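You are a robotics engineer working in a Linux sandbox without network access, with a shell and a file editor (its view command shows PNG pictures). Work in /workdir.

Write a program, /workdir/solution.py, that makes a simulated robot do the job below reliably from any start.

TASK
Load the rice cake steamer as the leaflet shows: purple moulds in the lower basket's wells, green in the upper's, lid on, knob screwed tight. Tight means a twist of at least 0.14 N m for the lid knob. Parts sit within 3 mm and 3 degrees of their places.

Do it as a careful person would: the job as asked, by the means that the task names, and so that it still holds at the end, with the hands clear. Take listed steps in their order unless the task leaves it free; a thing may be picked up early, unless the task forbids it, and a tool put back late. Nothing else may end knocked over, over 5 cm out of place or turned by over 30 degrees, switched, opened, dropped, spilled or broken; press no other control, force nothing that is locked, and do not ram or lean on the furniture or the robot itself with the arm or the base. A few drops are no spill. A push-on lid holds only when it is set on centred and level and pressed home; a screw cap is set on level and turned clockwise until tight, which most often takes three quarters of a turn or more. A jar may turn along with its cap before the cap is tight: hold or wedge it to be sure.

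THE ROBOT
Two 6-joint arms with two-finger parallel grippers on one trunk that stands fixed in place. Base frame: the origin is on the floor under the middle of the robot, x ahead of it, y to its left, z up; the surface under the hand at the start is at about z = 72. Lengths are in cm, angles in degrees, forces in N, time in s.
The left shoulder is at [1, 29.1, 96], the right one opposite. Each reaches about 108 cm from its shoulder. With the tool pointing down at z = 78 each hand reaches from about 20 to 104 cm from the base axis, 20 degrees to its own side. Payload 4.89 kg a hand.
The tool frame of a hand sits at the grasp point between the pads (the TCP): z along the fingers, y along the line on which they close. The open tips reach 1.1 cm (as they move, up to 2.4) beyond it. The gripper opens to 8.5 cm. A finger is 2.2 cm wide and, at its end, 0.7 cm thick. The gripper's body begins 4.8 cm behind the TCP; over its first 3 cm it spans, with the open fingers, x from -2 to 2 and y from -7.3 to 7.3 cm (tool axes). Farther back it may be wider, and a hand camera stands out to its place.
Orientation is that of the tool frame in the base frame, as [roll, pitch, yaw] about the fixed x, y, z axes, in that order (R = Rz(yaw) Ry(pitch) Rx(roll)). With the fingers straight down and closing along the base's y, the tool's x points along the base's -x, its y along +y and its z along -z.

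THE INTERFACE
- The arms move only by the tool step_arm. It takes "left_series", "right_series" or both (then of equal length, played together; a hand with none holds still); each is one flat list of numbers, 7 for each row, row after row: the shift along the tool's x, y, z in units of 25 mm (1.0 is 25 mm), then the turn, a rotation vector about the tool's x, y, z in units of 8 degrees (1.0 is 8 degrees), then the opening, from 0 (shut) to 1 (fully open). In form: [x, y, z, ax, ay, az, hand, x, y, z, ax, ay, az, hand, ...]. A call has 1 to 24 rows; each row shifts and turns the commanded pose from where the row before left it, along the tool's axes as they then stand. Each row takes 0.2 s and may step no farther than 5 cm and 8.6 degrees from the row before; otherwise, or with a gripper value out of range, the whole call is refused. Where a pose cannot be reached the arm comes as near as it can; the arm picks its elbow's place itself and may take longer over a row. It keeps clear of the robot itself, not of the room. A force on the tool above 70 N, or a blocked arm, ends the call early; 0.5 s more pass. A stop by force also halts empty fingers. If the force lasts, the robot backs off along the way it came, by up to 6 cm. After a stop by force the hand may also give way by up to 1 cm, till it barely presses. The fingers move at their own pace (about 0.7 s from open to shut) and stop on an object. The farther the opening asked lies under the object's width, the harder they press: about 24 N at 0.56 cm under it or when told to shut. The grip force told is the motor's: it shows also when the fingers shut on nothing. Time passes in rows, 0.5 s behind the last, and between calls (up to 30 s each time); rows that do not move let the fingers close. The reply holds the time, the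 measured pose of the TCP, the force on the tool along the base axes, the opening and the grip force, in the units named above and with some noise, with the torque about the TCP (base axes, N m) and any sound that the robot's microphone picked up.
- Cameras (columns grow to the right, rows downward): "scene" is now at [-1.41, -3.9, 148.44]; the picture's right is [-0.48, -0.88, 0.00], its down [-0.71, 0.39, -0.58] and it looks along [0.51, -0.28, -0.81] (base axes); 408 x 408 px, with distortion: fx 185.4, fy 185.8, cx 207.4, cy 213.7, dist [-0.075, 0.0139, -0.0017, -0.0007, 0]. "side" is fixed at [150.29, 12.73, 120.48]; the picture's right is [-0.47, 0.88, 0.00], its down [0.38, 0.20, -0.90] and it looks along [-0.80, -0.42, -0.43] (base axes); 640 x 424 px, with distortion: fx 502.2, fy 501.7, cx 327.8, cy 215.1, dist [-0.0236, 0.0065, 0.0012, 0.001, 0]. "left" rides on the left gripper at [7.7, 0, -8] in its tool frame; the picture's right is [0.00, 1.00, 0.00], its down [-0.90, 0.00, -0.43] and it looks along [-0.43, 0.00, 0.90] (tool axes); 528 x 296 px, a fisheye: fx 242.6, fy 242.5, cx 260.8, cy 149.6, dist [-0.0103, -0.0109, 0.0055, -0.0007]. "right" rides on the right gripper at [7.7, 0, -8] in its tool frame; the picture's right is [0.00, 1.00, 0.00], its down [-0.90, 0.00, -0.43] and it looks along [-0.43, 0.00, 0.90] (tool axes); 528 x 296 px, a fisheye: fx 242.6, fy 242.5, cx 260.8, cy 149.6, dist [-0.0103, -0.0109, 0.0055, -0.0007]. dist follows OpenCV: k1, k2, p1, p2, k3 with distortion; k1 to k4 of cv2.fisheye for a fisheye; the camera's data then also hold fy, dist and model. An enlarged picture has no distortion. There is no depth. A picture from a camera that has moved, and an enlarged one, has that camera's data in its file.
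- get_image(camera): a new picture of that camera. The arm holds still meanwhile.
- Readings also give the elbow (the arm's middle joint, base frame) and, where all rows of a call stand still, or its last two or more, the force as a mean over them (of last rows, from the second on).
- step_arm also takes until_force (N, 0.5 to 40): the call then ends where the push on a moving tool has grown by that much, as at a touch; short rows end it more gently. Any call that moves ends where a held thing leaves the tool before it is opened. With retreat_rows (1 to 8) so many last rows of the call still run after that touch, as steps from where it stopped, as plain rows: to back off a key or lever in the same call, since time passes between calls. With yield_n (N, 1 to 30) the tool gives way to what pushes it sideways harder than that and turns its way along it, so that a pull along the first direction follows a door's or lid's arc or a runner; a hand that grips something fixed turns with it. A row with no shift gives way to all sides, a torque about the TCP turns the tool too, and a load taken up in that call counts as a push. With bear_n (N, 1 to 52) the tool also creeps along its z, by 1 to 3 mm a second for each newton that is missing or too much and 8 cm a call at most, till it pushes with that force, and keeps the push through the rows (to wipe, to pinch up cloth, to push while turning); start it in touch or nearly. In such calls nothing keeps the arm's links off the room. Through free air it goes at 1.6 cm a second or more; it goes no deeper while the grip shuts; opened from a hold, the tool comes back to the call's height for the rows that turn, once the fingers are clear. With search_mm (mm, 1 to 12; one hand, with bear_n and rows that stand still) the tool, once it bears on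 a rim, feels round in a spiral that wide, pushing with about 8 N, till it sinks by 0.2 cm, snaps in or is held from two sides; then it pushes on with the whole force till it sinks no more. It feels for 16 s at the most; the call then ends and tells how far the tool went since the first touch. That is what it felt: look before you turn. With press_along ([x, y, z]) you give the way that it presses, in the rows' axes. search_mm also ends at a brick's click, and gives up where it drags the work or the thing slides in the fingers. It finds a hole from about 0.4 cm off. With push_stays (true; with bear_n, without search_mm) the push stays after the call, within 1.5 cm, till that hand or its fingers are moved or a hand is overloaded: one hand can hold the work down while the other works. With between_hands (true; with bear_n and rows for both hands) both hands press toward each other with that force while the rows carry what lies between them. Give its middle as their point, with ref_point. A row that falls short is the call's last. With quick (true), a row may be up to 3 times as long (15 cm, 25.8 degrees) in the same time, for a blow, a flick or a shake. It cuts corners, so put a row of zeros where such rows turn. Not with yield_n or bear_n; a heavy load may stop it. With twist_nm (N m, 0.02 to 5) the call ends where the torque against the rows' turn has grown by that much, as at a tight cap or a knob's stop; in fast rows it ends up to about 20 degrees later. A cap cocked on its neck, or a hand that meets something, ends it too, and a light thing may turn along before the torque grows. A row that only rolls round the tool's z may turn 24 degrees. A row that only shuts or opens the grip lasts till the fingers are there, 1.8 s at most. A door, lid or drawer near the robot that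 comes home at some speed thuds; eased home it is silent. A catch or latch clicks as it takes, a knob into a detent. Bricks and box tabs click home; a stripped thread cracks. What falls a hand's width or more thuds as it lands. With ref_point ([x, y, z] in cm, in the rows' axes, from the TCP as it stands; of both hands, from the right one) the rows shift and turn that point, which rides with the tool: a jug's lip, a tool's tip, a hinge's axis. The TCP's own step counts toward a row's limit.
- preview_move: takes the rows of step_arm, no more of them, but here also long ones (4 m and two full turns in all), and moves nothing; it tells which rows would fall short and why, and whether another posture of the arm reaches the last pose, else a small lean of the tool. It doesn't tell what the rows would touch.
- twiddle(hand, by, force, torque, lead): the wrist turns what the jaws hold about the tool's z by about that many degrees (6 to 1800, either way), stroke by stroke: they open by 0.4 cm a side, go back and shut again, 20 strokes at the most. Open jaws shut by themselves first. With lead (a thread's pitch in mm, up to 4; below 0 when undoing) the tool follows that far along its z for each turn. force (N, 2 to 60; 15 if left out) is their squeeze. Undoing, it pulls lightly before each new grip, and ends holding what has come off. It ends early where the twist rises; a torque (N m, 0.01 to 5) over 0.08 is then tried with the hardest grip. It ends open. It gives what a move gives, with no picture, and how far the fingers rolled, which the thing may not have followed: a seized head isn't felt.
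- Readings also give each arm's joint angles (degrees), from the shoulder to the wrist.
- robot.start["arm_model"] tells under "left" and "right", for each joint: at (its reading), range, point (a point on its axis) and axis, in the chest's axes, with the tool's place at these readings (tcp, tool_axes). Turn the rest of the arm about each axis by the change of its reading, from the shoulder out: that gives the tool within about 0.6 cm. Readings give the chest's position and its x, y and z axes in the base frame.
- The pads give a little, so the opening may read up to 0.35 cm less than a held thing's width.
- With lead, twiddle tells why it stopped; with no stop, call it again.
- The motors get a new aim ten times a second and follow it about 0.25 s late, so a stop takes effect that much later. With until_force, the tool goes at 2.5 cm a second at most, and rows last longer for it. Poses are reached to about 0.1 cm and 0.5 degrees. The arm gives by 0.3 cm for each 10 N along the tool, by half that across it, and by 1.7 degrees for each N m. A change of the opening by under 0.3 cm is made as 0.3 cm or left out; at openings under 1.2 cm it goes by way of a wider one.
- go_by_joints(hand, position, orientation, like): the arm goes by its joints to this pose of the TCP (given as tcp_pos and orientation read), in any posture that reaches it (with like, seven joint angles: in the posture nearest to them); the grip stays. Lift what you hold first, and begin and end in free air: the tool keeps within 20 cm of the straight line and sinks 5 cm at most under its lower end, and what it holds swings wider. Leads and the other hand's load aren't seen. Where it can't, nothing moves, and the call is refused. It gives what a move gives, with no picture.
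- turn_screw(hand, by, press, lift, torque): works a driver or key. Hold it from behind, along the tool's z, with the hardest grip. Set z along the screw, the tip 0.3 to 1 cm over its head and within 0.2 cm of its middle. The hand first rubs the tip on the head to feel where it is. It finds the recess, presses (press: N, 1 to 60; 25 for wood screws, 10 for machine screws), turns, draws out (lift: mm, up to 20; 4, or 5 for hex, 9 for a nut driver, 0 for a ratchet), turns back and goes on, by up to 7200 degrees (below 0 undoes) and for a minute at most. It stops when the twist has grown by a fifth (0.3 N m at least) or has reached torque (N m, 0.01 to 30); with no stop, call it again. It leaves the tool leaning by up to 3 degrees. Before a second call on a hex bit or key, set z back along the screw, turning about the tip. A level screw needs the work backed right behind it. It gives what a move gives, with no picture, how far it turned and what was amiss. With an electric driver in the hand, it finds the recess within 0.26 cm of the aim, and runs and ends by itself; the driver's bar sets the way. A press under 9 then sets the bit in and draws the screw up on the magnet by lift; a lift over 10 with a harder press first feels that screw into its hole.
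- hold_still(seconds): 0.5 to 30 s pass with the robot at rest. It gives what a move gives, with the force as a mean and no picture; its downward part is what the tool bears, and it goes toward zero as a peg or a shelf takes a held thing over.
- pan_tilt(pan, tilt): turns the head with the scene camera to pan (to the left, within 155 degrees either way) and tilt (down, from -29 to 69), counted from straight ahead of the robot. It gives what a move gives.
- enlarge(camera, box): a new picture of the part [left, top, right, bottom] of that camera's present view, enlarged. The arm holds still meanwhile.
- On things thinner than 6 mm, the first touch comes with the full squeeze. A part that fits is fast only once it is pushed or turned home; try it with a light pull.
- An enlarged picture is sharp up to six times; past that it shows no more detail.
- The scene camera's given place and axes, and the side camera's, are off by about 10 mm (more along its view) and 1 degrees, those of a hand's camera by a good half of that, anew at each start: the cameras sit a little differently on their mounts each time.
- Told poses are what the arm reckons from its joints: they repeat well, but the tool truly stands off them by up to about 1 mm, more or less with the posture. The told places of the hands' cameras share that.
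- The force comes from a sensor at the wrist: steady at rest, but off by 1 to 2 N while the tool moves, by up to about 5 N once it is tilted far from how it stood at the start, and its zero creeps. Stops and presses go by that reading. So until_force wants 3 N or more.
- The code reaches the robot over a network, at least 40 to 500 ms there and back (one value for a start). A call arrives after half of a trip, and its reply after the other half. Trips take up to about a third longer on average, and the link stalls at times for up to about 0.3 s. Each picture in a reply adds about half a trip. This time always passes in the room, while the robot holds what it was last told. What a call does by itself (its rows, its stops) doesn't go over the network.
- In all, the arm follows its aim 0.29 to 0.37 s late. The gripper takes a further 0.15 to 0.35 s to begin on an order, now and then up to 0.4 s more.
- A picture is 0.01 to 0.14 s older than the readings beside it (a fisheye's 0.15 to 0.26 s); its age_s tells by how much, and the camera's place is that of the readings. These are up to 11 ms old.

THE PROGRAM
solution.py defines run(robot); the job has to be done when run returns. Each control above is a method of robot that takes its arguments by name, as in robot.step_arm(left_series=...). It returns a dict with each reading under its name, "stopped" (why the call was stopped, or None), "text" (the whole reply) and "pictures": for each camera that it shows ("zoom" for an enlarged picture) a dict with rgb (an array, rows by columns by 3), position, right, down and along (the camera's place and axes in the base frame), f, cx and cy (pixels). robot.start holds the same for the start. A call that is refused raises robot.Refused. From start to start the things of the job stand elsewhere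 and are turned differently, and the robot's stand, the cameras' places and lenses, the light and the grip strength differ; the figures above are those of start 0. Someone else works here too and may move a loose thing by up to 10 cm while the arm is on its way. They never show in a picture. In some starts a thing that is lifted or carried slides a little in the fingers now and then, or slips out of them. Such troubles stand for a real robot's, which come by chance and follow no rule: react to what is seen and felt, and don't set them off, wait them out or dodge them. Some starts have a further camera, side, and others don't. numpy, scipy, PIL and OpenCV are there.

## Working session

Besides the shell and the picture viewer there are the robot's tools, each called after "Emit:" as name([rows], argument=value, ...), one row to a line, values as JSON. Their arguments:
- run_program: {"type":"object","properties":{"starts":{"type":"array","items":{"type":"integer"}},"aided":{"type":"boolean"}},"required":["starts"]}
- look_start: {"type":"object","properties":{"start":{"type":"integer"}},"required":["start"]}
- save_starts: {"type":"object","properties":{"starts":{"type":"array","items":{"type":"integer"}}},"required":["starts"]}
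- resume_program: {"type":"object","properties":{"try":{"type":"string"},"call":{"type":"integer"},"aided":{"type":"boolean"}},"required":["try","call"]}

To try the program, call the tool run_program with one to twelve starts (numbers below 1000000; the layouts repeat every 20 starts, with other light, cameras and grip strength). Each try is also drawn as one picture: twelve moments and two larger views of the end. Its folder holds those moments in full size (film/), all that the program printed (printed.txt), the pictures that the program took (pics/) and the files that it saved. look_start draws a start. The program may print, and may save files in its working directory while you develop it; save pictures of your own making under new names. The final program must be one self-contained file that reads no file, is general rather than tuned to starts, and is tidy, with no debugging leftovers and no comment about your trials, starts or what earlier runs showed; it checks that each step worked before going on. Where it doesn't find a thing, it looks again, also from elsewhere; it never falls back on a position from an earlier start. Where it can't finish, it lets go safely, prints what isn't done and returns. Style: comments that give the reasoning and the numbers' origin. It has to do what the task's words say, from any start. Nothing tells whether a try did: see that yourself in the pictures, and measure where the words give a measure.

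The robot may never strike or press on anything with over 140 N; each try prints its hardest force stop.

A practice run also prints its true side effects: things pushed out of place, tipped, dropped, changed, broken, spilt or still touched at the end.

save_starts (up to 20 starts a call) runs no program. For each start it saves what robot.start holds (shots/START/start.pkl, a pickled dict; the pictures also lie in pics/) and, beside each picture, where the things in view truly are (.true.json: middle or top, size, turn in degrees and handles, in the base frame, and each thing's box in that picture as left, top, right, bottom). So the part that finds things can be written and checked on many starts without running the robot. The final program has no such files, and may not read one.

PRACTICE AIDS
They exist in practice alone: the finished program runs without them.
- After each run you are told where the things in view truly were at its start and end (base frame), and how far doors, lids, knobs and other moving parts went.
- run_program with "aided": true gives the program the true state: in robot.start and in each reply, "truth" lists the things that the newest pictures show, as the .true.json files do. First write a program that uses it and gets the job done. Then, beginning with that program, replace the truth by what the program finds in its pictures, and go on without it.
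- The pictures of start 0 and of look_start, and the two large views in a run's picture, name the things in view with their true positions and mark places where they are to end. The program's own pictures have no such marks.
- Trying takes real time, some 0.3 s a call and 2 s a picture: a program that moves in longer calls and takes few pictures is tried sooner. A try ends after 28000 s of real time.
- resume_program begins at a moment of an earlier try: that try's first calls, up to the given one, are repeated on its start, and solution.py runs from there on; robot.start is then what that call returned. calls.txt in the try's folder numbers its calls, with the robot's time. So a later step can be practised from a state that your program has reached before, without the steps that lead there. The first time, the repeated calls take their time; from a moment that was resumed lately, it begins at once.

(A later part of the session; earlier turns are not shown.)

```bash
cd /workdir && cat src/f_job.py src/c_arm.py
```

```text
# ---------------------------------------------------------------------------------------------
# The leaflet's steps

TRIES = 6
STROKE = 280.0          # of the 350 degrees that the last joint can turn
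TIGHT = 0.21            # N m: half as much again as the 0.14 asked for
KNOB_SINKS = 1.05       # from the stud's top to where the knob's foot meets the dome


class Job(Handler):
    def __init__(self, robot):
        super().__init__(robot)
        self.steps = [('the lower basket', self.add_cover, 'basket'),
                      ('the purple moulds', self.fill, 'purple'),
                      ('the upper basket', self.add_cover, 'basket'),
                      ('the green moulds', self.fill, 'green'),
                      ('the lid', self.add_cover, 'lid'),
                      ('the knob', self.add_knob)]

    def persist(self, step, *arguments):
        """Try a step till it works; after trouble, the hand is cleared first."""
        for attempt in range(1, TRIES + 1):
            try:
                if attempt > 1:
                    self.clear_hand()
                return step(*arguments)
            except Trouble as trouble:
                if attempt == TRIES:
                    raise Failure(trouble) from trouble
                print(f'Trying again: {trouble}.')

    def fetch_lid(self):
        """Bring the lid nearer if the forearm could not get down to it over the full stack."""
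        room, lid = self.room, self.find('lid')
        room.stack.append(Part('basket', self.cover_seat().raised(1.0)))
        grip = self.choose_grip(lid)
        room.stack.pop()
        if grip is None:
            self.pick(lid)
            # Within 97 cm of the arm's base the lid needs so little lean that the wrist stays high.
            self.set_down(lid.pose.p, reach=(45, 97))

    def place_cover(self, kind):
        part = self.find_upright(kind)
        if self.room.stands(part):      # else it has fallen onto the stack, and hides it
            view = self.locate_stack()
            if self.top().kind == 'pot':    # its rim is a poorer mark than steam holes: look twice
                first = self.top().pose
                self.locate_stack([view])
                second = self.top().pose
                if span(second.p - first.p) < 0.4:
                    self.shift_stack(between(first, second, 9.0, count=2)[0])
        self.pick(part, self.cover_seat() if kind == 'basket' else None)
        seat = self.spin_for(self.cover_seat(), 4.0) if kind == 'lid' else self.cover_seat()
        self.travel((seat * self.held.pose.inverse()).raised(NESTING + 2.5))
        for _ in range(2):      # it may slide between the look and the landing
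            if self.measure_held() and self.seats(seat, NESTING):
                break
            self.check(self.back_off(3.0))
        else:
            raise Trouble(f'the {part} does not sit')
        cover = Part(kind, seat)
        self.room.stack.append(cover)
        self.let_go(6.0)
        self.room.stack.pop()
        self.lost.append(cover)         # until it has been seen in its place
        pose = self.refit(self.look_at(seat(HEIGHT[kind] * UP), 20), cover)
        if pose is None or span(pose.p - seat.p) > 0.4 or abs(wrap(pose.yaw - seat.yaw)) > 2.0:
            raise Trouble(f'the {part} is not in its place')
        self.lost.remove(cover)
        self.room.stack.append(Part(kind, pose))

    def add_cover(self, kind):
        """Set a basket or the lid on the stack."""
        if kind == 'basket' and self.top().kind == 'basket':
            self.persist(self.fetch_lid)
        self.persist(self.place_cover, kind)

    def place_mould(self, colour, well):
        self.pick(self.find_upright(colour))
        basket = self.top()
        for _ in range(4):
            seat = self.spin_for(Pose(basket.pose(well)), 6.0)
            self.travel((seat * self.held.pose.inverse()).raised(HEIGHT['basket'] + 1.5))
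            pose = self.refit(self.look(), basket)
            if pose is None or span(pose.p - basket.pose.p) > 1.0:
                self.locate_stack()
                continue
            self.shift_stack(pose)
            seat = Pose(basket.pose(well), seat.R)
            if self.measure_held() and self.seats(seat, WELL_DEPTH):
                self.room.stack.append(Part(colour, seat))
                return self.let_go(7.0)
            self.check(self.back_off(5.0))
        raise Trouble(f'the {self.held} does not sit')

    def check_wells(self, colour):
        """Look into the basket from two sides. Moulds that do not sit are to be taken out again."""
        basket, views = self.top(), []
        self.locate_stack()
        for _ in range(2):
            view = self.look_at(basket.middle, 21, 20, views, 7.5)
            pose = self.refit(view, basket)
            if pose is None:
                raise Trouble('the basket was not seen')
            # Seen against the basket, the moulds are free of the arm's own error.
            view.camera = basket.pose * pose.inverse() * view.camera
            views.append(view)
        for mould in [part for part in self.room.stack if part.kind == colour]:
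            pose, support = fit_edges(views, colour, mould.pose, LOOSE)
            _note('well', pose.p - mould.pose.p, round(pose.tilt, 1), round(support, 2))
            if support < 0.4 or pose.tilt > 6 or np.linalg.norm(pose.p - mould.pose.p) > 0.45:
                print(f'A {mould} does not sit in its well.')
                self.room.stack.remove(mould)
                self.lost.append(mould)

    def empty_wells(self, colour):
        moulds = [part for part in self.room.stack if part.kind == colour]
        return [well for well in WELLS
                if all(span(mould.pose.p - self.top().pose(well)) > 2 for mould in moulds)]

    def fill(self, colour):
        for _ in range(3):
            for well in self.empty_wells(colour):
                self.persist(self.place_mould, colour, well)
            self.persist(self.check_wells, colour)
            if not self.empty_wells(colour):
                return
        raise Failure(f'not every {name(colour)} sits in its well')

    def stud(self):
        """The tip of the lid's stud."""
        return self.top().pose(HEIGHT['lid'] * UP)

    def wound_back(self):
        """The hand's axes from which a stroke uses the middle of the last joint's range."""
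        # The wrist hangs beside the arm's plane, which puts that middle 12 degrees to the right.
        return hand_axes(bearing(self.stud() - ARM_BASE) - 12 + STROKE / 2)

    def start_knob(self):
        """Set the knob on the stud and give it its first stroke."""
        arm, knob = self.arm, self.find_upright('knob')
        self.locate_stack()
        self.pick(knob)
        stud = self.stud()
        seat = upright(stud, bearing(self.wound_back()[:, 1]) - bearing(self.held.pose.R[1]))
        self.travel((seat * self.held.pose.inverse()).raised(1.5))
        if not self.measure_held():
            raise Trouble('the knob was not seen in the hand')
        # It lands on the stud's tip or, with the tip in its bore, on the thread 0.7 cm lower.
        if self.lower(seat * self.held.pose.inverse(), 0.3, KNOB_SINKS) is None:
            raise Trouble('the stud was not felt under the knob')
        # The thread may catch from here on, and the knob must not be lifted: the lid would follow.
        self.held = None
        self.room.stack.append(Part('knob', Pose(stud - KNOB_SINKS * UP)))
        # The hand may lean, so it goes round the stud and presses straight down.
        on_stud = Pose(stud).inverse() * arm.aim
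        poses = [upright(stud, -angle) * on_stud for angle in np.arange(8, STROKE + 1, 8)]
        down = [float(value) for value in -UP @ arm.aim.R]
        arm.play(poses, bear_n=8, twist_nm=0.1, press_along=down)
        arm.grip(JAWS['knob'].open)
        self.check(self.back_off(4.0))

    def screw_down(self):
        """Turn the knob till it is tight; gives the twist. Pressing keeps the lid from turning."""
        arm, jaws = self.arm, JAWS['knob']
        grip = Pose(self.stud() + 2.5 * UP, self.wound_back())      # the pads are on its head
        arm.opening = jaws.open
        self.travel(grip.raised(4.0))
        blocked = arm.feel(grip, 0.5, 6.0) is not None
        arm.move([arm.aim])
        for _ in range(9):      # four turns take it home, that is five strokes
            zero = arm.read('torque')[2]
            if blocked or abs(arm.grip(0.0) - jaws.held) > 0.3:
                self.lost.append(self.room.stack.pop())
                raise Trouble('the knob has not stayed on the stud')
            if arm.roll(STROKE, 14, bear_n=8, twist_nm=0.1):
                break
            arm.grip(jaws.release)
            self.check(arm.move(between(arm.aim, grip, 1.0, long_way=True)))
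        # The last degrees go in small steps, with the twist read at rest.
        for _ in range(8):
            arm.play([arm.aim * upright((0, 0, 0), 4)] * 3, bear_n=10)
            twist = abs(arm.read('torque')[2] - zero)
            if twist > TIGHT:
                return twist
        raise Trouble('the knob does not get tight')

    def fit_knob(self):
        if self.room.stack[-1].kind == 'knob':      # an earlier try has got it onto the stud
            self.locate_stack()
        else:
            self.start_knob()
        twist = self.screw_down()
        self.clear_hand()
        self.locate_stack()
        knob = self.room.stack[-1]
        view = self.look_at(knob.middle, 16, 45, size=3.0)
        pose, support = fit_edges([view], 'knob', knob.pose, DOWNWARD)
        _note('knobfit', pose.p - knob.pose.p, support)
        if support < 0.4 or pose.p[2] - knob.pose.p[2] > 0.4:
            raise Trouble('the knob is not down on the lid')
        print(f'The knob is tight at {twist:.2f} N m.')

    def add_knob(self):
        self.persist(self.fit_knob)

    def do(self):
        self.persist(self.park_left_arm)
        self.persist(self.survey)
        while self.steps:
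            _, step, *arguments = self.steps[0]
            step(*arguments)
            self.steps.pop(0)

    def withdraw(self):
        """Put down or let go of whatever is held, and leave the hand high above the table."""
        try:
            self.clear_hand()
        except Trouble:
            if self.held:       # no free spot: lower it till it rests on what is under it
                self.arm.feel(self.arm.aim.raised(self.room.table - self.arm.aim.p[2]), 0.3)
                self.let_go(8.0)
        self.back_off(max(SURVEY_HEIGHT - self.arm.aim.p[2], 0))


def run(robot):
    job = Job(robot)
    try:
        job.do()
        print('The steamer is loaded and closed.')
    except (Failure, robot.Refused) as failure:
        print(f'Stopped: {failure}. Not done: {", ".join(step[0] for step in job.steps)}.')
    job.withdraw()


# ---------------------------------------------------------------------------------------------
# The arm. Its measures come from robot.start["arm_model"].

ARM_BASE = np.array([6.0, -42.0, 96.0])     # on the first axis, at the shoulder's height
UPPER_ARM, FOREARM, SIDE_OFFSET, WRIST, HAND_LENGTH = 42.5, 39.2, 13.4, 10.0, 24.2
HUB = ARM_BASE + (55.0, 22.0, 0.0)          # the middle of its reach; detours bend toward it
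FULL_OPENING = 8.5
FINGERTIP = 2.4                             # the nearly shut fingers reach this far past the TCP


def posture(tool):
    """Elbow, first and second wrist centres and the last joint's angle; None if out of reach.

    The arm stays in the posture that it starts in: elbow up, wrist hanging. A few degrees are kept
    in hand: the last joint ends at 175, and at an elbow bend of 159 the wrist meets the shoulder.
    """
    along = tool.R[:, 2]
    wrist = tool.p - HAND_LENGTH * along
    out = wrist - ARM_BASE
    if span(out) < SIDE_OFFSET + 2:
        return None
    swing = bearing(out) - np.degrees(np.arcsin(SIDE_OFFSET / span(out)))
    ahead, left = heading(swing), heading(swing + 90)
    link = np.cross(along, left)
    link /= np.linalg.norm(link)
    knuckle = wrist - WRIST * link - SIDE_OFFSET * left
    forward, up = (knuckle - ARM_BASE) @ ahead, knuckle[2] - ARM_BASE[2]
    cosine = (forward ** 2 + up ** 2 - UPPER_ARM ** 2 - FOREARM ** 2) / (2 * UPPER_ARM * FOREARM)
    bend = np.arccos(np.clip(cosine, -1, 1))
    roll = np.degrees(np.arctan2(np.cross(-link, tool.R[:, 0]) @ along, -link @ tool.R[:, 0]))
    if not 12 < np.degrees(bend) < 156 or abs(roll) > 171:
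        return None
    lift = np.arctan2(forward, up) - np.arctan2(FOREARM * np.sin(bend), UPPER_ARM + FOREARM * cosine)
    elbow = ARM_BASE + UPPER_ARM * (np.sin(lift) * ahead + np.cos(lift) * UP)
    return elbow, knuckle, wrist, left


def balls(points, radius):
    return np.insert(np.reshape(points, (-1, 3)).astype(float), 3, radius, axis=1)


def hand_balls(opening):
    """Balls (x, y, z, radius) that fill the fingers, the gripper and the camera; tool frame."""
    y = opening / 2
    finger = np.vstack([
        balls(box_corners((-0.8, 0, 0.8), (y + 0.35,), (2.05, 1.45, 0.85)), 0.37),
        balls(box_corners((-0.55, 0.55), (y + 0.7,), (0.0, -0.9)), 0.72),
        balls(box_corners((-0.7, 0.7), (y + 1.3,), (-2.3,)), 1.2),
        balls(box_corners((-0.7, 0.7), (0.6 * y + 2.7,), (-4.3, -6.3)), 1.7)])
    body = [(0, 0, -9.0, 4.2), (0, 0, -11.5, 4.5), (0, 0, -14.0, 4.8), (0, 0, -19.0, 4.8)]
    camera = [(4.5, 0, -11.0, 2.8), (8.2, 0, -9.0, 3.0)]
    socket = balls(box_corners((-4.5,), (-1.2, 1.2), (-9.7, -11.7)), 2.1)   # opposite the camera
    return np.vstack([finger, finger * (1, -1, 1, 1), body, camera, socket])


def link_balls(elbow, knuckle, wrist, left):
    """Balls along the forearm and the wrist's housings, 1 cm too large; base frame."""
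    bend = knuckle + SIDE_OFFSET * left
    return np.vstack([balls(np.linspace(elbow, knuckle, 11), 6.9),
                      balls(np.linspace(knuckle, bend, 4), 6.2),
                      balls(np.linspace(1.2 * bend - 0.2 * wrist, wrist, 4), 6.2)])


def between(start, goal, step, spin_axis=UP, long_way=False, count=1):
    """Poses from start (left out) to goal, at most `step` and 8 degrees apart.

    The turn is split into a spin about an axis of the tool frame and the least swing of that
    axis, so that a held part whose own axis it is stays level.
    """
    before, after = start.R @ spin_axis, goal.R @ spin_axis
    normal = np.cross(before, after)
    sine = np.linalg.norm(normal)
    swing = normal / max(sine, 1e-9) * np.degrees(np.arctan2(sine, before @ after))
    spin = turn_vector(start.R.T @ turn(-swing) @ goal.R) @ spin_axis
    if long_way:
        spin -= np.copysign(360.0, spin)
    count = int(np.ceil(max(np.linalg.norm(goal.p - start.p) / step,
                            np.hypot(spin, np.linalg.norm(swing)) / 8, count)))
    return [Pose(start.p + t * (goal.p - start.p), turn(t * swing) @ start.R @ turn(t * spin * spin_axis))
            for t in np.arange(1, count + 1) / count]


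class Arm:
    """Moves one hand through poses of the base frame."""

    def __init__(self, robot, side):
        self.robot, self.side, self.reading = robot, side, robot.start
        self.aim = self.pose            # rows are relative, so the commanded pose is tracked here
        self.opening = min(self.width, FULL_OPENING)

    def read(self, name):
        return np.array(self.reading[f'{self.side}_{name}'], float)

    @property
    def pose(self):
        axes = Rotation.from_euler('xyz', self.read('orientation'), degrees=True).as_matrix()
        return Pose(self.read('tcp_pos'), axes)

    @property
    def width(self):
        return float(self.read('gripper_width'))

    def play(self, poses, **options):
        """One row for each pose. Gives the reason if the robot stopped early, else None."""
        for first in range(0, len(poses), 24):
            rows = poses[first:first + 24]
            series = []
            for before, pose in zip([self.aim] + rows, rows):
                row = before.inverse() * pose
                series += [*(row.p / 2.5), *(turn_vector(row.R) / 8), self.opening / FULL_OPENING]
            options[self.side + '_series'] = [float(value) for value in series]
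            try:
                self.reading = self.robot.step_arm(**options)
            except self.robot.Refused as refusal:
                raise Trouble(f'a move was refused ({refusal})') from refusal
            self.aim = rows[-1]
            if self.reading['stopped']:
                break
        if self.reading['stopped'] or 'bear_n' in options:     # the robot has moved the aim itself
            self.aim = self.pose
        return self.reading['stopped']

    def move(self, poses, **options):
        """Play poses in free air, and come to rest so that a picture will be sharp."""
        stopped = self.play(poses + poses[-1:], **options)
        # The robot reaches its aim to 0.1 cm and 0.5 degrees. Following the readings only in
        # part averages that out of the tracked aim; a larger gap means that it fell short.
        pose = self.pose
        shift, rotation = pose.p - self.aim.p, turn_vector(pose.R @ self.aim.R.T)
        short = np.linalg.norm(shift) > 0.6 or np.linalg.norm(rotation) > 2.5
        self.aim = pose if short else self.aim.nudged(np.r_[0.5 * shift, 0.25 * rotation])
        return stopped or ('it fell short of its aim' if short else None)

    def straight(self, goal, step=2.0, **options):
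        return self.move(between(self.aim, goal, step), **options)

    def feel(self, goal, step=0.15, force=4.0):
        """Creep straight to a pose, till a touch. Gives how far before it the touch came."""
        back = self.aim.p - goal.p
        if not self.play(between(self.aim, goal, step), until_force=force):
            return None
        # The command stays on the rows' line, as far along as the tool got.
        back /= np.linalg.norm(back)
        left = (self.pose.p - goal.p) @ back
        self.aim = goal.raised(left, back)
        return left

    def roll(self, angle, step, **options):
        """Turn the hand about its own axis; with the fingers down, that is clockwise."""
        angles = np.linspace(0, angle, round(angle / step) + 1)[1:]
        return self.play([self.aim * upright((0, 0, 0), a) for a in angles], **options)

    def grip(self, opening):
        """Set the fingers and wait for them. Gives the width that they end at."""
        self.opening = min(opening, FULL_OPENING)
        self.play([self.aim])
        return self.width


# ---------------------------------------------------------------------------------------------
# What stands where, and the ways between

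class Room:
    def __init__(self):
        self.table = TABLE_GUESS
        self.leaflet = None
        self.loose = []         # parts on the table
        self.stack = []         # the pot and what has been built on it, moulds included
        self.ground = None      # an outline round the parts' first places: surely table

    def note(self, part):
        """Enter a sighting. Of two that overlap the better one holds, unless the part has moved."""
        for other in list(self.loose):
            gap = span(other.middle - part.middle)
            if gap < 0.8 * (RADIUS[other.kind] + RADIUS[part.kind]):
                moved = other.kind == part.kind and gap > 1.5
                if other.weight >= part.weight and not moved:
                    return
                self.loose.remove(other)
        self.loose.append(part)

    def stands(self, part):
        """Is it upright on the table?"""
        return not part.askew and abs(part.pose.p[2] - self.table) < 0.1

    def solids(self, skip=()):
        parts = [part for part in self.loose + self.stack if part not in skip]
        return np.vstack([part.solids() for part in parts] + [np.zeros((0, 6))])

    def clearance(self, shape, solids):
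        """The least gap between some balls and the solids, the leaflet and the wall behind it."""
        points, radii = shape[:, :3], shape[:, 3]
        distance = span(points[:, None, :2] - solids[:, :2])
        sideways = np.maximum(solids[:, 2] - distance, distance - solids[:, 3])
        upward = np.maximum(solids[:, 4] - points[:, 2:], points[:, 2:] - solids[:, 5])
        gaps = np.hypot(np.maximum(sideways, 0), np.maximum(upward, 0)).min(axis=1, initial=99.0)
        if self.leaflet is not None:
            x, y, z = self.leaflet.inverse()(points).T
            lean = np.arctan2(LEAFLET_SETBACK, LEAFLET_HEIGHT)
            # The leaflet is a wedge; its place is known to about 1 cm.
            wedge = np.max([np.abs(x) - LEAFLET_WIDTH / 2, z - LEAFLET_HEIGHT,
                            y * np.cos(lean) + z * np.sin(lean)], axis=0) - 1.0
            gaps = np.min([gaps, wedge, y + LEAFLET_DEPTH + 2.0], axis=0)
        # The table's height is known so well that a third of the usual gap will do.
        return min((gaps - radii).min(), 3 * (points[:, 2] - radii - self.table).min())

    def free_spots(self, radius, margin):
        """Places on the table where a disc of this radius keeps a margin from everything."""
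        low, high = self.ground.min(axis=0), self.ground.max(axis=0)
        solids = self.solids()
        for x, y in product(np.arange(low[0], high[0], 1.5), np.arange(low[1], high[1], 1.5)):
            spot = np.array([x, y, self.table])
            if (cv2.pointPolygonTest(self.ground, (x, y), True) > 0.6 * radius
                    and (span(solids[:, :2] - spot[:2]) - solids[:, 3]).min() > radius + margin
                    and self.leaflet.inverse()(spot)[1] > radius + margin):
                yield spot

    def room_for(self, tool, hand, solids):
        """The clearance of the whole arm with a hand of these balls; -1 if it is out of reach."""
        joints = posture(tool)
        if joints is None:
            return -1.0
        shape = np.column_stack([tool(hand[:, :3]), hand[:, 3]])
        return self.clearance(np.vstack([shape, link_balls(*joints)]), solids)

    def route(self, start, goal, hand, load=None):
        """Poses of a free way from start to goal. With a load (a pose in the tool frame), the way
        keeps it level and low, so that it has not far to fall."""
        axis, step = (load.R[:, 2], 3.0) if load else (UP, 3.5)
        for detour, long_way in product((0, 1), (False, True)):
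            track = [start] + between(start, goal, step / (1 + detour), axis, long_way)
            bulge = detour * (HUB - (start.p + goal.p) / 2) / 2
            shares = np.sin(np.linspace(0, np.pi, len(track)))
            track = [pose.raised(share, bulge * (1, 1, 0)) for pose, share in zip(track, shares)]
            if span(np.diff([pose.p for pose in track], axis=0)).max() < 3.55:
                way = self.climb(track, hand, 0.1 if load else 0.0)
                if way:
                    return way
        raise Trouble('there is no free way for the arm')

    def climb(self, track, hand, height_cost):
        """The cheapest heights along a track of poses, by a shortest-path search; None if blocked."""
        solids, start, goal = self.solids(), track[0], track[-1]
        heights = np.arange(min(start.p[2], goal.p[2]), max(start.p[2], goal.p[2]) + 20, 1.4)

        def pose_at(i, k):
            return track[i].raised(heights[k] - track[i].p[2])

        # 2 cm of room are wanted, as the arm cuts corners; the ends may lie closer to things.
        least = min(0.7, min(self.room_for(pose, hand, solids) for pose in (start, goal)) - 0.15)
        first, last = (np.abs(heights - pose.p[2]).argmin() for pose in (start, goal))
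        queue, before = [(0.0, (0, first), (0, first), True)], {}
        while queue:
            cost, node, parent, checked = heapq.heappop(queue)
            if node in before:
                continue
            if not checked:
                a, b = pose_at(*parent), goal if node == (len(track) - 1, last) else pose_at(*node)
                gap = min(self.room_for(pose, hand, solids)
                          for pose in (Pose((a.p + b.p) / 2, b.R), b))
                if gap > max(least, -0.9):
                    heapq.heappush(queue, (cost + 3 * max(2.0 - gap, 0), node, parent, True))
                continue
            before[node] = parent
            if node == (len(track) - 1, last):
                way = [goal]
                while (node := before[node]) != (0, first):
                    way.insert(0, pose_at(*node))
                return way
            for di, dk in product((0, 1), range(-2, 3)):
                i, k = node[0] + di, node[1] + dk
                if i < len(track) and 0 <= k < len(heights) and (i, k) not in before:
                    step_cost = 1 + 0.03 * dk ** 2 + height_cost * k
                    heapq.heappush(queue, (cost + step_cost, (i, k), node, False))
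        return None
```

```bash
cd /workdir && cat src/b_vision.py
```

```text
# ---------------------------------------------------------------------------------------------
# Pictures

CAMERA_PLACE = np.array([7.7, 0.0, -8.0])       # in the tool frame, from the robot's description


def hand_blocks(opening):
    """Hulls round the pads and links of both fingers, in the tool frame, 2 mm too large."""
    y = opening / 2
    tip = 2.55 if opening < 6 else 1.9      # the fingers draw back as they open wide
    knuckle = box_corners((-1.5, 1.5), (y + 0.2, y + 2.0), (tip - 3.7,))
    elbow = box_corners((-2.1, 2.1), (0.6 * y, 0.6 * y + 4.0), (tip - 7.0,))
    blocks = [box_corners((-1.3, 1.3), (y - 0.15, y + 0.95), (tip - 2.2, tip)),
              box_corners((-1.3, 1.3), (y - 0.15, y + 1.6), (tip - 4.1, tip - 1.9)),
              np.vstack([knuckle, elbow]),
              np.vstack([elbow, box_corners((-2.1, 2.1), (0.5, 5.0), (-8.0,))])]
    return blocks + [block * (1, -1, 1) for block in blocks]


def camera_pose(picture):
    axes = np.column_stack([picture['right'], picture['down'], picture['along']])
    return Pose(picture['position'], Rotation.from_matrix(axes).as_matrix())


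class View:
    """An enlarged (pinhole) picture of the hand camera, with the cues that the fits work on."""

    def __init__(self, picture, tool, opening, mount):
        self.told, self.tool = camera_pose(picture), tool
        self.focal, self.centre = picture['f'], np.array([picture['cx'], picture['cy']])
        self.remount(mount)
        # The 6 grey levels added keep the grain of deep shadows out of the ratios.
        r, g, b = cv2.split(cv2.GaussianBlur(picture['rgb'].astype(np.float32), (0, 0), 0.7) + 6)
        red, light = np.log(2 * r / (g + b)), np.log((r + g + b) / 3)
        # Ratios hold in light and shade. The table has red = 0.5; steel, paper and black parts
        # have 0; the colour cast of a camera moves these by up to 0.1.
        purple = (np.log(b / g) > 0.13) & (np.log(r / g) > 0.05) & (b > 0.8 * r)
        green = (np.log(g / b) > 0.2) & (np.log(g / r) > 0.03)
        grey = (red < 0.26) & ~purple & ~green
        self.cues = {'light': light, 'is thing': grey | purple | green, 'is grey': grey,
                     'is purple': purple, 'is green': green, 'black': -red - 0.5 * light}
        # Edges are found on sums of the channels, which blur evenly to both sides. Each colour's
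        # batter is paler than its mould, most of all in the channel that the mould swallows.
        edges = {'steel': (g + b) / 2 - 0.55 * r, 'purple': b - g, 'green': g - r,
                 'purple batter': g - 0.6 * b, 'green batter': r - 0.6 * g,
                 'purple wall': b - g - 0.6 * r, 'green wall': g - 1.6 * r}
        self.cues.update({name: cue / 60 for name, cue in edges.items()})
        self.cues = {name: np.float32(cue) for name, cue in self.cues.items()}
        self.hidden = np.zeros(r.shape, np.uint8)
        for block in hand_blocks(opening):
            self.hide(tool(block))

    def remount(self, mount):
        """Apply the mount's error: a small pose in the tool frame that acts on the camera."""
        self.camera = self.tool * mount * self.tool.inverse() * self.told

    def hide(self, points, margin=0.0):
        """Leave out of all fits what lies behind the hull of these points."""
        points = (points[:, None] + margin * np.vstack([np.eye(3), -np.eye(3)])).reshape(-1, 3)
        outline = cv2.convexHull(np.int32(np.clip(self.pixels(points), -1e4, 1e4)))
        cv2.fillConvexPoly(self.hidden, outline, 1)

    def reveal(self, cue, least, points):
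        """Within the hull of some points, take back in what exceeds a level of a cue."""
        inside = np.zeros_like(self.hidden)
        cv2.fillConvexPoly(inside, cv2.convexHull(np.int32(self.pixels(points))), 1)
        self.hidden[(inside > 0) & (self.cues[cue] > least)] = 0

    def pixels(self, points):
        q = (points - self.camera.p) @ self.camera.R
        return self.focal * q[..., :2] / np.maximum(q[..., 2:], 0.1) + self.centre

    def trace_back(self, pixels, pose, height):
        """Where these pixels' rays meet the plane at a height in a pose's frame, in that frame."""
        eye = pose.inverse() * self.camera
        rays = np.insert((pixels - self.centre) / self.focal, 2, 1.0, axis=-1) @ eye.R.T
        return eye.p + rays * (height - eye.p[2]) / rays[..., 2:]

    def sample(self, cue, points):
        """A cue at a 2-D array of points; NaN where they are hidden or out of the picture."""
        uv = self.pixels(points).astype(np.float32)
        values = cv2.remap(self.cues[cue], uv, None, cv2.INTER_LINEAR,
                           borderMode=cv2.BORDER_REPLICATE)
        values[cv2.remap(self.hidden, uv, None, cv2.INTER_NEAREST, borderValue=1) > 0] = np.nan
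        return values


def square_grid(half, step, height=0.0):
    """Points on a level square about the origin; rows run along y and columns along x."""
    ticks = np.arange(-half, half + step / 2, step)
    x, y = np.meshgrid(ticks, ticks)
    return np.stack([x, y, np.full_like(x, height)], axis=-1)


def mean_under(image, kernel):
    """The mean of an image with NaNs under a kernel at each place, and the share that counted."""
    kernel = np.float32(kernel) / kernel.sum()
    total, share = (cv2.filter2D(np.float32(a), -1, kernel, borderType=cv2.BORDER_CONSTANT)
                    for a in (np.nan_to_num(image), np.isfinite(image)))
    return total / np.maximum(share, 1e-3), share


def peaks(score, least, width):
    """Row and column indices of the local maxima above `least`."""
    score = np.float32(score)
    return np.nonzero((score > least) & (score == cv2.dilate(score, np.ones((width, width)))))


# The ways in which a fit may move a pose, as rows of (shift, turn) of a size to be expected.
ON_LEVEL = np.diag([5.0, 5.0, 0, 0, 0, 0])[:2]
ANY_HEIGHT = np.diag([5.0, 5.0, 5.0, 0, 0, 0])[:3]
LOOSE = np.diag([5.0, 5.0, 5.0, 20.0, 20.0, 0])[:5]
DOWNWARD = np.diag([0.02, 0.02, 1.0, 0, 0, 0])[:3]
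KNOB_BLACK = -2.05


def adjust(pose, misfit, freedom, noise):
    """The pose near this one at which misfit(pose) is least; outliers count for little."""
    x = least_squares(lambda x: np.r_[misfit(pose.nudged(x @ freedom)) / noise, x],
                      np.zeros(len(freedom)), loss='cauchy', max_nfev=25).x
    return pose.nudged(x @ freedom)


def find_edge(view, edge, pose, reach):
    """Pixels of the sharpest step within `reach` of an edge, and how many places were tried."""
    outward = heading(np.arange(0, 360, 5.0))
    points = edge.radius * outward + edge.height * UP
    sight = pose.inverse()(view.camera.p) - points
    shown = np.ones(len(points), bool)
    for side, circles in ((-1, edge.inside), (1, edge.outside)):
        for radius, height in circles:
            passing = span(points + sight * (height - edge.height) / sight[:, 2:])
            shown &= side * (passing - radius) > -0.01
    steps = np.linspace(-reach, reach, 41)
    # Over a wide reach, a highlight on steel would be a sharper step than the rim.
    cue = 'is grey' if edge.cue == 'steel' and reach > 0.6 else edge.cue
    profiles = view.sample(cue, pose(points[:, None] + outward[:, None] * steps[:, None]))
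    shown &= np.isfinite(profiles).all(axis=1)
    profiles = edge.sign * profiles[shown]
    slope = gaussian_filter1d(profiles, 2.0, axis=1, order=1, mode='nearest')
    k = slope[:, 1:-1].argmax(axis=1) + 1
    before, at, after = (slope[np.arange(len(k)), k + i] for i in (-1, 0, 1))
    between = np.clip((after - before) / (2 * (2 * at - before - after) + 1e-9), -1, 1)
    found = points[shown] + outward[shown] * (steps[k] + between * reach / 20)[:, None]
    return view.pixels(pose(found[at > 0.005])), shown.sum()


def fit_edges(views, kind, pose, freedom=ON_LEVEL, reach=0.7):
    """Fit a round part's edges in some views. Gives its pose and the share of edge that agrees."""
    pixel = max(np.linalg.norm(view.camera.p - pose.p) / view.focal for view in views)
    # The knob's lobes stand 0.07 cm off its mean circle.
    noise = max(0.5 * pixel, 0.06 if kind == 'knob' else 0.025)
    for window in np.geomspace(reach, max(0.17, 2.5 * pixel), 4):
        found = [(view, edge, *find_edge(view, edge, pose, window))
                 for view in views for edge in EDGES[kind]]

        def misfit(trial):
            return np.concatenate([span(view.trace_back(pixels, trial, edge.height)) - edge.radius
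                                   for view, edge, pixels, _ in found])

        if len(misfit(pose)) < 15:
            return pose, 0.0
        pose = adjust(pose, misfit, freedom, max(noise, window / 6))
    # Less than half of a circle in view counts as disagreeing.
    tried = max(sum(entry[3] for entry in found), 36)
    return pose, np.sum(np.abs(misfit(pose)) < 2 * noise) / tried


def dark_dots(view, pose):
    """Pixels of the round dark dots of a steam hole's size (0.3 cm) about a basket's floor."""
    step = 0.05
    grid = square_grid(10.0, step, FLOOR)
    patch = view.sample('light', pose(grid))
    shown = cv2.erode(np.uint8(np.isfinite(patch)), np.ones((11, 11))) > 0
    patch = np.nan_to_num(patch)
    dots = cv2.GaussianBlur(patch, (0, 0), 0.24 / step) - cv2.GaussianBlur(patch, (0, 0), 0.1 / step)
    at = peaks(dots * shown, 0.02, 9)
    dy, dx = np.gradient(dots)
    dyy, dxy, dxx = np.gradient(dy, axis=0)[at], np.gradient(dy, axis=1)[at], np.gradient(dx, axis=1)[at]
    det = dxx * dyy - dxy ** 2
    round_ones = det > 0.18 * (dxx + dyy) ** 2      # 0.25 for a circle, 0 along a line
    shift = np.column_stack([dxy * dy[at] - dyy * dx[at], dxy * dx[at] - dxx * dy[at], 0 * det])
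    points = grid[at][round_ones] + step * shift[round_ones] / det[round_ones, None]
    return view.pixels(pose(points))


def lock_grid(dots):
    """The yaw, scale and shift that bring most steam holes onto these dots of the floor's plane.

    The dots' Fourier peaks give the scale, and the yaw up to the grid's 60 degrees. The five
    gaps at the wells break that symmetry, so a vote among the six yaws settles it.
    """
    yaws, scales = np.arange(0, 60, 1.0), np.arange(0.92, 1.08, 0.01)
    phases = heading(yaws[:, None] + (30, 90, 150)) @ dots.T * 2 * np.pi / ROW_PITCH
    strength = np.array([np.abs(np.exp(1j * phases / s).sum(axis=-1)).sum(axis=-1) for s in scales])
    i, j = np.unravel_index(strength.argmax(), strength.shape)
    choices = []
    for yaw in yaws[j] + 60 * np.arange(6):
        shifts = (dots[:, None] - scales[i] * HOLES @ turn(yaw * UP).T).reshape(-1, 3)[:, :2]
        shifts = shifts[span(shifts) < 3.0]
        if len(shifts):
            votes = cKDTree(shifts).query_ball_point(shifts, 0.2, return_length=True)
            choices.append((votes.max(), yaw, shifts[votes.argmax()]))
    _, yaw, shift = max(choices, key=lambda choice: choice[0], default=(0, 0.0, np.zeros(2)))
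    return yaw, scales[i], np.r_[shift, 0]


def fit_holes(view, pose, freedom=ON_LEVEL):
    """Fit a basket by its steam holes, from a pose within 3 cm and of any yaw.

    Gives the pose, the holes that were found (basket frame) and their pixels. Chance alone
    matches some 10 of them; a plain view shows over 100.
    """
    freedom = np.vstack([freedom, np.r_[0, 0, 0, 20 * UP]])
    tree = cKDTree(HOLES)
    for _ in range(2):      # again, since the vote is surer once height and tilt are right
        pixels = dark_dots(view, pose)
        if len(pixels) < 20:
            return pose, HOLES[:0], pixels[:0]
        yaw, scale, shift = lock_grid(view.trace_back(pixels, pose, FLOOR))
        pose = pose * upright(shift, yaw)
        if freedom[:, 2].any():      # a grid that looks too large is nearer than was thought
            pose.p += (view.camera.p - pose(FLOOR * UP)) * (1 - 1 / scale)
        for gate in (0.3, 0.2, 0.1):
            gap, index = tree.query(view.trace_back(pixels, pose, FLOOR))
            holes, seen = HOLES[index[gap < gate]], pixels[gap < gate]
            if len(holes) < 10:
                return pose, holes, seen
            pose = adjust(pose, lambda trial: (view.trace_back(seen, trial, FLOOR) - holes).ravel(),
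                          freedom, gate / 3)
    return pose, holes, seen


def fit_mount(sightings, basket):
    """Find the camera mount's error from one basket's holes, seen with the hand turned many ways.

    sightings holds (view, holes, pixels). Gives the mount, the basket's pose and the misfit of
    the worst view (cm).
    """
    # The mount is off by about 0.6 cm and 0.6 degrees; the table's height is known to 0.5 cm.
    spread = np.array([0.6, 0.6, 0.6, 0.6, 0.6, 0.6, 5.0, 5.0, 0.5, 10.0])
    camera = Pose(CAMERA_PLACE)

    def unpack(x):
        x = x * spread
        mount = camera * Pose().nudged(x[:6]) * camera.inverse()
        return mount, upright(np.r_[basket.p[:2], TABLE_GUESS] + x[6:9], basket.yaw + x[9])

    def misfits(x):
        mount, pose = unpack(x)
        for view, _, _ in sightings:
            view.remount(mount)
        return [view.trace_back(pixels, pose, FLOOR) - holes for view, holes, pixels in sightings]

    # The holes of one view share the arm's own error (0.05 cm), so they count as about ten.
    x = least_squares(lambda x: np.concatenate([m.ravel() / 0.05 * (10 / len(m)) ** 0.5
                                                for m in misfits(x)] + [x]), np.zeros(10)).x
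    return *unpack(x), max(np.median(span(m)) for m in misfits(x))


FAMILY = {kind: f'is {kind}' if kind in COLOURS else 'is grey' for kind in PROFILE}
COMPASS = heading(np.arange(0, 360, 15))[:, :2]


def find_patches(view, kind, distance):
    """Outlines (pixels) of the patches of a part's colour and about its size at this distance."""
    scale = view.focal / distance
    mask = np.uint8((view.cues[FAMILY[kind]] > 0) & (view.hidden == 0))
    # Specks and slivers are dropped; gaps from highlights are closed.
    size = int(scale * (1.0 if kind in LARGE else 0.35)) | 1
    kernel = cv2.getStructuringElement(cv2.MORPH_ELLIPSE, (size, size))
    mask = cv2.morphologyEx(cv2.morphologyEx(mask, cv2.MORPH_CLOSE, np.ones((3, 3))),
                            cv2.MORPH_OPEN, kernel)
    outlines, _ = cv2.findContours(mask, cv2.RETR_EXTERNAL, cv2.CHAIN_APPROX_NONE)
    whole = np.pi * (RADIUS[kind] * scale) ** 2
    return [line[:, 0] for line in outlines if 0.15 < cv2.contourArea(line) / whole < 2.5]


def fit_outlines(sightings, kind, middle, table):
    """Poses of a part, any way up, that suit its outlines: (misfit, pose), the best first.

    What is compared is how far outline and model reach in each of 24 directions of the picture.
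    Where an outline ends at something hidden, the model may reach farther.
    """
    points, targets = hull(kind), []
    for view, outline in sightings:
        reach = outline @ COMPASS.T
        beyond = np.int32(outline[reach.argmax(axis=0)] + 4 * COMPASS) + 5
        cut = np.pad(view.hidden, 5, constant_values=1)[beyond[:, 1], beyond[:, 0]] > 0
        targets.append((view, reach.max(axis=0), cut))

    def misfit(pose):
        placed, gaps = pose(points), []
        for view, reach, cut in targets:
            gap = (view.pixels(placed) @ COMPASS.T).max(axis=0) - reach
            gap *= np.linalg.norm(view.camera.p - pose.p) / view.focal
            gaps.append(np.where(cut, np.minimum(gap, 0), gap))
        return np.concatenate(gaps + [[min(placed[:, 2].min() - table, 0)] * 10])

    freedom = np.diag([10.0, 10.0, 10.0, 90.0, 90.0, 90.0])
    noise = RADIUS[kind] / 25
    tilt = 30 if kind in LARGE else 80
    fits = []
    for tip in (0 * UP, (180, 0, 0), *(tilt * heading(np.arange(0, 360, 60)))):
        for yaw in (0, 60, 120) if kind in PANS else (0,):
            axes = turn(tip) @ turn(yaw * UP)
            pose = Pose(middle - axes[:, 2] * HEIGHT[kind] / 2, axes)
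            for coarse in (8, 1):
                pose = adjust(pose, misfit, freedom, coarse * noise)
            fits.append((np.mean(np.minimum(np.abs(misfit(pose)) / noise, 4)), pose))
    return sorted(fits, key=lambda fit: fit[0])


def fit_stray(sightings, kind, middle, table):
    """The pose of a part that has fallen or been moved, from (view, outline)s; None if none fits.

    Where its top shows, edges or steam holes are surer than outlines, which lack the faces that
    look down and so take on the table's colour.
    """
    views = [view for view, _ in sightings]

    def refine(guess):
        if kind == 'basket':
            fits = [fit_holes(view, guess, LOOSE) for view in views]
            pose, holes, _ = max(fits, key=lambda fit: len(fit[1]))
            support = len(holes) / 80
        else:
            pose, support = fit_edges(views, kind, guess, LOOSE, 2.0 if kind == 'lid' else 0.9)
        _note('  refine', kind, guess.p, round(guess.tilt), '->', pose.p, round(pose.tilt, 1), round(support, 2))
        return pose if support > 0.6 and pose(hull(kind))[:, 2].min() > table - 0.8 else None

    pose = refine(Pose(middle - HEIGHT[kind] / 2 * UP))
    if pose:
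        return pose
    fits = fit_outlines(sightings, kind, middle, table)
    _note('  outlines', [(round(m, 2), round(p.tilt)) for m, p in fits[:6]])
    for guess in [pose for _, pose in fits if pose.tilt < 70][:3]:
        pose = refine(guess)
        if pose:
            return pose
    misfit, pose = fits[0]
    return pose if misfit < 1.5 else None


def handle_yaw(views, pot):
    """The yaw of the line through a pot's handles (within 180 degrees), or None.

    A point belongs to a handle if no view shows the table behind it, at the height of the
    handle's top or of its underside. That carves out the handle's true width from any side.
    """
    angles = np.arange(0, 360, 0.25)
    top = HEIGHT['pot'] - HANDLE_DROP
    rings = np.array([[pot.p + radius * heading(angles) + height * UP for radius in (9.7, 9.85, 10.0)]
                      for height in (top - 0.1, top - HANDLE_THICKNESS + 0.1)])
    grey = np.array([view.sample('is grey', ring).mean(axis=0) for view in views for ring in rings])
    solid = np.fmin.reduce(grey, axis=0)
    half = np.degrees(np.arcsin(HANDLE_WIDTH / 2 / 9.85))
    off = np.abs(wrap(2 * (angles[:720, None] - angles))) / 2
    pattern = np.where(off < half, 1.0, np.where(off < 2 * half, -1.0, 0.0))
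    score = pattern @ np.nan_to_num(solid - 0.5) / np.abs(pattern).sum(axis=1) * 2
    best = angles[score.argmax()]
    if score.max() < 0.6:
        return None
    near = score > score.max() - 0.03       # the middle of the peak, which is flat on top
    return best + np.mean(wrap(2 * (angles[:720][near] - best))) / 2


def ground_grid(view, height, step):
    """A level grid at a height, over what a view shows well: out to 50 degrees from plumb."""
    drop = view.camera.p[2] - height
    return square_grid(round(1.2 * drop), step) + np.r_[view.camera.p[:2], height]


def round_spots(view, cue, height, radius, moat, step, least):
    """Middles of the discs of a cue at a height, around which the cue is absent over `moat`."""
    grid = ground_grid(view, height, step)
    image = view.sample(cue, grid)
    distance = span(square_grid(np.ceil(moat[1] / step) * step, step))
    inner, inner_shown = mean_under(image, (distance < radius) & (distance > 0.6 * radius - 1))
    outer, outer_shown = mean_under(image, (distance > moat[0]) & (distance < moat[1]))
    score = (inner - outer) * (inner_shown > 0.7) * (outer_shown > 0.6) * (inner > 0.8)
    spots = []
    at = peaks(cv2.GaussianBlur(score, (0, 0), 1.5), least, 5)
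    for spot in grid[at][np.argsort(-score[at])]:
        if all(span(spot - other) > 1.5 * radius for other in spots):
            spots.append(spot)
    return spots


def find_discs(view, rim_height):
    """Middles of the rims of pans or lids at about this height, each with its edge's support."""
    found = []
    rim = EDGES['pot'][0].height * UP
    for spot in round_spots(view, 'is thing', rim_height, 8.3, (8.8, 9.6), 0.3, 0.4):
        pose, support = fit_edges([view], 'pot', Pose(spot - rim), ANY_HEIGHT, 1.2)
        if support > 0.6 and abs(pose(rim)[2] - rim_height) < 2.0:
            found.append((pose(rim), support))
    return found


def detect(view, table):
    """All the upright parts that a view shows on the table. Plumb sightings weigh most."""
    found = []

    def keep(kind, place, support, yaw=0.0):
        slant = span(place - view.camera.p) / (view.camera.p[2] - table)
        found.append(Part(kind, upright(np.r_[place[:2], table], yaw), support / (1 + slant ** 2)))

    # How near its rim looks tells the flat lid from a pan; steam holes tell a basket from the pot.
    for place, support in find_discs(view, table + EDGES['lid'][0].height):
        keep('lid', place, support)
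    for place, support in find_discs(view, table + 5.0):
        basket, holes, _ = fit_holes(view, Pose(place - EDGES['basket'][0].height * UP), ANY_HEIGHT)
        if len(holes) >= 30:
            keep('basket', basket.p, support + len(holes) / 100, basket.yaw)
        else:
            keep('pot', place, support)
    # A mould or the knob is a spot of its colour and size with none of that colour around it.
    for kind, cue in (('purple', 'is purple'), ('green', 'is green'), ('knob', 'is grey')):
        radius, height = RADIUS[kind], HEIGHT[kind] - 0.4
        moat = (radius + 0.5, radius + 1.2)
        for spot in round_spots(view, cue, table + height, radius - 0.3, moat, 0.2, 0.7):
            pose, support = fit_edges([view], kind, Pose(spot - height * UP))
            if support > (0.6 if kind == 'knob' else 0.3):
                keep(kind, pose.p, support)
    return found


def find_leaflet(views, pot):
    """The middle of the leaflet's foot edge, with x along it and y toward the pot; or None.

    On the table's plane, that edge is where the table gives way to paper in every view, over
    just the leaflet's width. It faces the pot.
    """
    step = 0.4
    along, across = np.moveaxis(square_grid(24.0, step)[..., :2], -1, 0)
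    front = (np.abs(along) < LEAFLET_WIDTH / 2) & (across > 0.3) & (across < 2.0)
    sheet = (np.abs(along) < LEAFLET_WIDTH / 2) & (across < -0.3) & (across > -3.0)
    ends = (np.abs(along) > LEAFLET_WIDTH / 2 + 0.5) & (np.abs(across + 0.7) < 1.0)
    grid = square_grid(56.0, step)
    paper = np.fmin.reduce([view.sample('is grey', grid + pot.p) for view in views], axis=0)
    paper[span(grid) < PAN_RADIUS + 1] = np.nan
    middle = (len(grid) - 1) / 2
    best, best_score = None, 0.6
    for yaw in np.arange(0, 360, 2.0):
        spin = cv2.getRotationMatrix2D((middle, middle), yaw, 1.0)
        image = cv2.warpAffine(paper, spin, paper.shape, flags=cv2.INTER_NEAREST, borderValue=np.nan)
        (inner, shown), (before, _), (beside, _) = (mean_under(image, k) for k in (sheet, front, ends))
        score = (inner * shown - before - 0.3 * beside) * (grid[..., 1] < 0) * (span(grid) < 30)
        if score.max() > best_score:
            best_score = score.max()
            best = upright(pot.p, yaw) * Pose(grid.reshape(-1, 3)[score.argmax()])
    return best
```

```bash
cd /workdir && cat dev/ed.py dev/rep.sh dev/off.py dev/t15.py dev/t16.py dev/t17.py; ls runs | tail -20
```

```text
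def sub(f,a,b):
    s=open(f).read(); assert s.count(a)==1,(f,a[:50],s.count(a)); open(f,'w').write(s.replace(a,b))
def between(f,a,b,new):
    s=open(f).read(); i=s.index(a); j=s.index(b,i); open(f,'w').write(s[:i]+new+s[j:])
A,B,C,D,E_,F,Z=['/workdir/src/'+n+'.py' for n in 'a_base b_vision c_arm d_scout e_handler f_job z_debug'.split()]
#!/bin/bash
# rep.sh run-prefix : the eventful lines of the notes
for d in /workdir/runs/$1_start*; do echo "== $(basename $d)"; grep -E "DROPPED|tracked|PRINT|STOP|Trace|Error|File|outlines|False" $d/notes.txt | grep -v -E "torque grew|slipped from" | sed -e 's/np.float64//g; s/array//g; s/stopped in row [0-9]* (right hand)://; s/; the commanded pose//; s/  */ /g' | cut -c1-${2:-150}; done
import sys,glob,pickle,time
src=''.join(open(f).read() for f in sorted(glob.glob('/workdir/src/[a-y]_*.py')))
open('/workdir/dev/_all.py','w').write(src)
from _all import *
np.set_printoptions(precision=2,suppress=True,linewidth=170)
KIND={'steamer pot':'pot','steamer basket':'basket','steamer lid':'lid','lid knob':'knob','purple cake mould':'purple','green cake mould':'green','steamer leaflet':'leaflet'}
def views(f,mount=Pose()):
    log=pickle.load(open(f,'rb'))
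    return [View(l['pic'],Pose(l['p'],l['R']),l['w'],mount) for l in log],log
def truth(log):
    T={}
    for l in log:
        for t in l['truth'] or []:
            if t['name'] in KIND: T[(KIND[t['name']],tuple(t['centre']))]=(KIND[t['name']],np.r_[t['centre'][:2],t['foot_top_z'][0]],t['yaw'])
    return list(T.values())
def near(T,kind,p):
    c=[t for t in T if t[0]==kind]
    return min(c,key=lambda t:span(t[1]-p)) if c else None
def draw(v,rgb,kind=None,pose=None,holes=None,gain=1.3):
    im=cv2.convertScaleAbs(rgb,alpha=gain);e=cv2.morphologyEx(v.hidden,cv2.MORPH_GRADIENT,np.ones((2,2)))>0;im[e]=(0,120,255)
    if kind:
        for ed in EDGES[kind]:
            px,n=find_edge(v,ed,pose,.2)
            for q in px: cv2.circle(im,tuple(np.int32(q*16)),24,(255,255,0),-1,cv2.LINE_AA,4)
            P=v.pixels(pose(ed.radius*heading(np.arange(0,360,3.))+ed.height*UP));cv2.polylines(im,[np.int32(P*16)],True,(255,0,0),1,cv2.LINE_AA,4)
    if holes is not None:
        for q in holes: cv2.circle(im,tuple(np.int32(q*16)),40,(0,255,255),1,cv2.LINE_AA,4)
    return im
def sheet(ims,cols,name='../m.png',w=480):
    ims=[cv2.resize(i,(w,w),interpolation=cv2.INTER_AREA) for i in ims];ims+=[ims[0]*0]*(-len(ims)%cols)
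    cv2.imwrite(name,np.vstack([np.hstack(ims[i:i+cols]) for i in range(0,len(ims),cols)])[:,:,::-1])
def load(run):
    d=f'/workdir/runs/{run}';log=pickle.load(open(d+'/log.pkl','rb'));files=sorted(glob.glob(d+'/pics/*_zoom.png'))[-len(log):]
    for l,f in zip(log,files): l['file']=f
    return log
def view(l):
    l['pic']['rgb']=cv2.imread(l['file'])[:,:,::-1].copy();return View(l['pic'],Pose(l['p'],l['R']),l['w'],Pose(*l['mount']))
from off import *
ims=[]
for run,ns in (('022_start5',(594,596,598,602)),('022_start8',(464,466,470,475)),('020_start3',(336,338,340,342))):
  for l in load(run):
    if l['n'] in ns:
        v=view(l);r,g,b=cv2.split(cv2.GaussianBlur(l['pic']['rgb'].astype(np.float32),(0,0),0.7)+6);red=np.log(2*r/(g+b))
        im=cv2.applyColorMap(np.uint8(np.clip(red/0.7,0,1)*255),cv2.COLORMAP_TURBO)[:,:,::-1].copy();cv2.putText(im,str(l['n']),(5,30),0,1,(255,255,255),2);ims+=[im]
print(len(ims));sheet(ims,4,w=360)
# replay track_down measurements offline: t16.py run...
import off
from off import *
import _all
V='-v' in sys.argv
_all._note=(lambda *a: print('     ',*a)) if V else (lambda *a: None)
class R: start=pickle.load(open(f'../shots/1/start.pkl','rb'))
def episodes(run):
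    L=load(run);notes=open(f'/workdir/runs/{run}/notes.txt').read().split('\n')
    for ln in notes:
        if '] tracked ' in ln:
            n=int(ln[1:].split()[0]);kind=ln.split()[3];lost=np.array([float(x) for x in ln.split('[')[2].split(']')[0].split()])
            i=max(k for k,l in enumerate(L) if l['n']<=n);ep=[]
            while i>=0 and 'track_down' in L[i]['tag'] and (not ep or (L[i]['n']>prev)): ep.insert(0,L[i]);i-=1
            prev=n
            yield n,kind,lost,ep
        elif '] ' in ln and 'prev' not in locals(): prev=0
if __name__=='__main__':
  for run in [a for a in sys.argv[1:] if a[0]!='-']:
    for n,kind,lost,ep in episodes(run):
        J=Job(R);room=J.room;l=ep[0];room.leaflet=Pose(*l['leaflet']);room.ground=l['ground'];room.table=l['table']
        for k,p,Rm,st in l['parts']: (room.stack if st else room.loose).append(Part(k,Pose(p,Rm)))
        it=iter(ep)
        def look_at(*a,**k):
            try: l=next(it)
            except StopIteration: raise Trouble('out of views')
            J.truth=l['truth'];return view(l)
        J.look_at=look_at;n0=len(room.loose);t=time.time()
        try: J.track_down(Part(kind,Pose(lost-HEIGHT[kind]/2*UP)))
        except Trouble as e: print(run,n,kind,e);continue
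        if len(room.loose)==n0: print(run,n,kind,'NONE');continue
        p=room.loose[-1];T=[t_ for l in ep for t_ in l['truth'] or [] if KIND.get(t_['name'])==kind];t_=min(T,key=lambda t:np.linalg.norm(t['centre']-p.middle))
        print(run,n,kind,p.middle,'err',p.middle-t_['centre'],'tilt',round(p.pose.tilt,1),t_['tilt'],'yaw',round(wrap(p.pose.yaw-t_['yaw']),1) if kind=='basket' else '',round(time.time()-t,1),'s')
from off import *
import _all
_all._note=lambda *a:None
class R: start=pickle.load(open(f'../shots/1/start.pkl','rb'))
def state(run,n):
    l=[l for l in load(run) if l['n']<=n][-1];J=Job(R);room=J.room;room.leaflet=Pose(*l['leaflet']);room.ground=l['ground'];room.table=l['table']
    for k,p,Rm,st in l['parts']: (room.stack if st else room.loose).append(Part(k,Pose(p,Rm)))
    J.arm.aim=Pose(l['p'],l['R']);return J
def leaning_lid(J,az,tilt):
    c=J.top().pose.p;out=heading(az);R_=turn(tilt*heading(az+90));up=R_@(-out)
    rimz=J.top().pose.p[2]+4.8;foot=np.r_[c[:2],72]+out*(8.5+(rimz-72)/np.tan(np.radians(tilt)))
    return Part('lid',Pose(foot+8.3*up,R_))
if __name__=='__main__':
    J=state('022_start8',475)
    for tilt in (58,66,74):
      res=[]
      for az in range(-30,211,20):
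        lid=leaning_lid(J,az,tilt);J.room.loose.append(lid);g=J.choose_grip(lid);J.room.loose.pop()
        res.append((az,g and (round(180-(lid.pose*g).tilt),round(180-g.tilt))))
      print(tilt,res)
    lid=leaning_lid(J,12,73);hand=hand_balls(2.0);S=J.room.solids();print(lid.middle)
    for cost,g,*_ in grips(lid,72):
        t=lid.pose*g
        if 180-t.tilt<30: print(round(cost,1),t.p,t.R[:,2],posture(t) is not None,round(J.room.room_for(t,hand,S),2),round(J.room.room_for(t.raised(*approach(lid)),hand,S),2))
019_start7
019_start9
020_start10
020_start2
020_start3
020_start7
021_start11
021_start12
021_start13
021_start15
021_start17
021_start18
021_start2
021_start3
022_start0
022_start14
022_start16
022_start5
022_start6
022_start8
```

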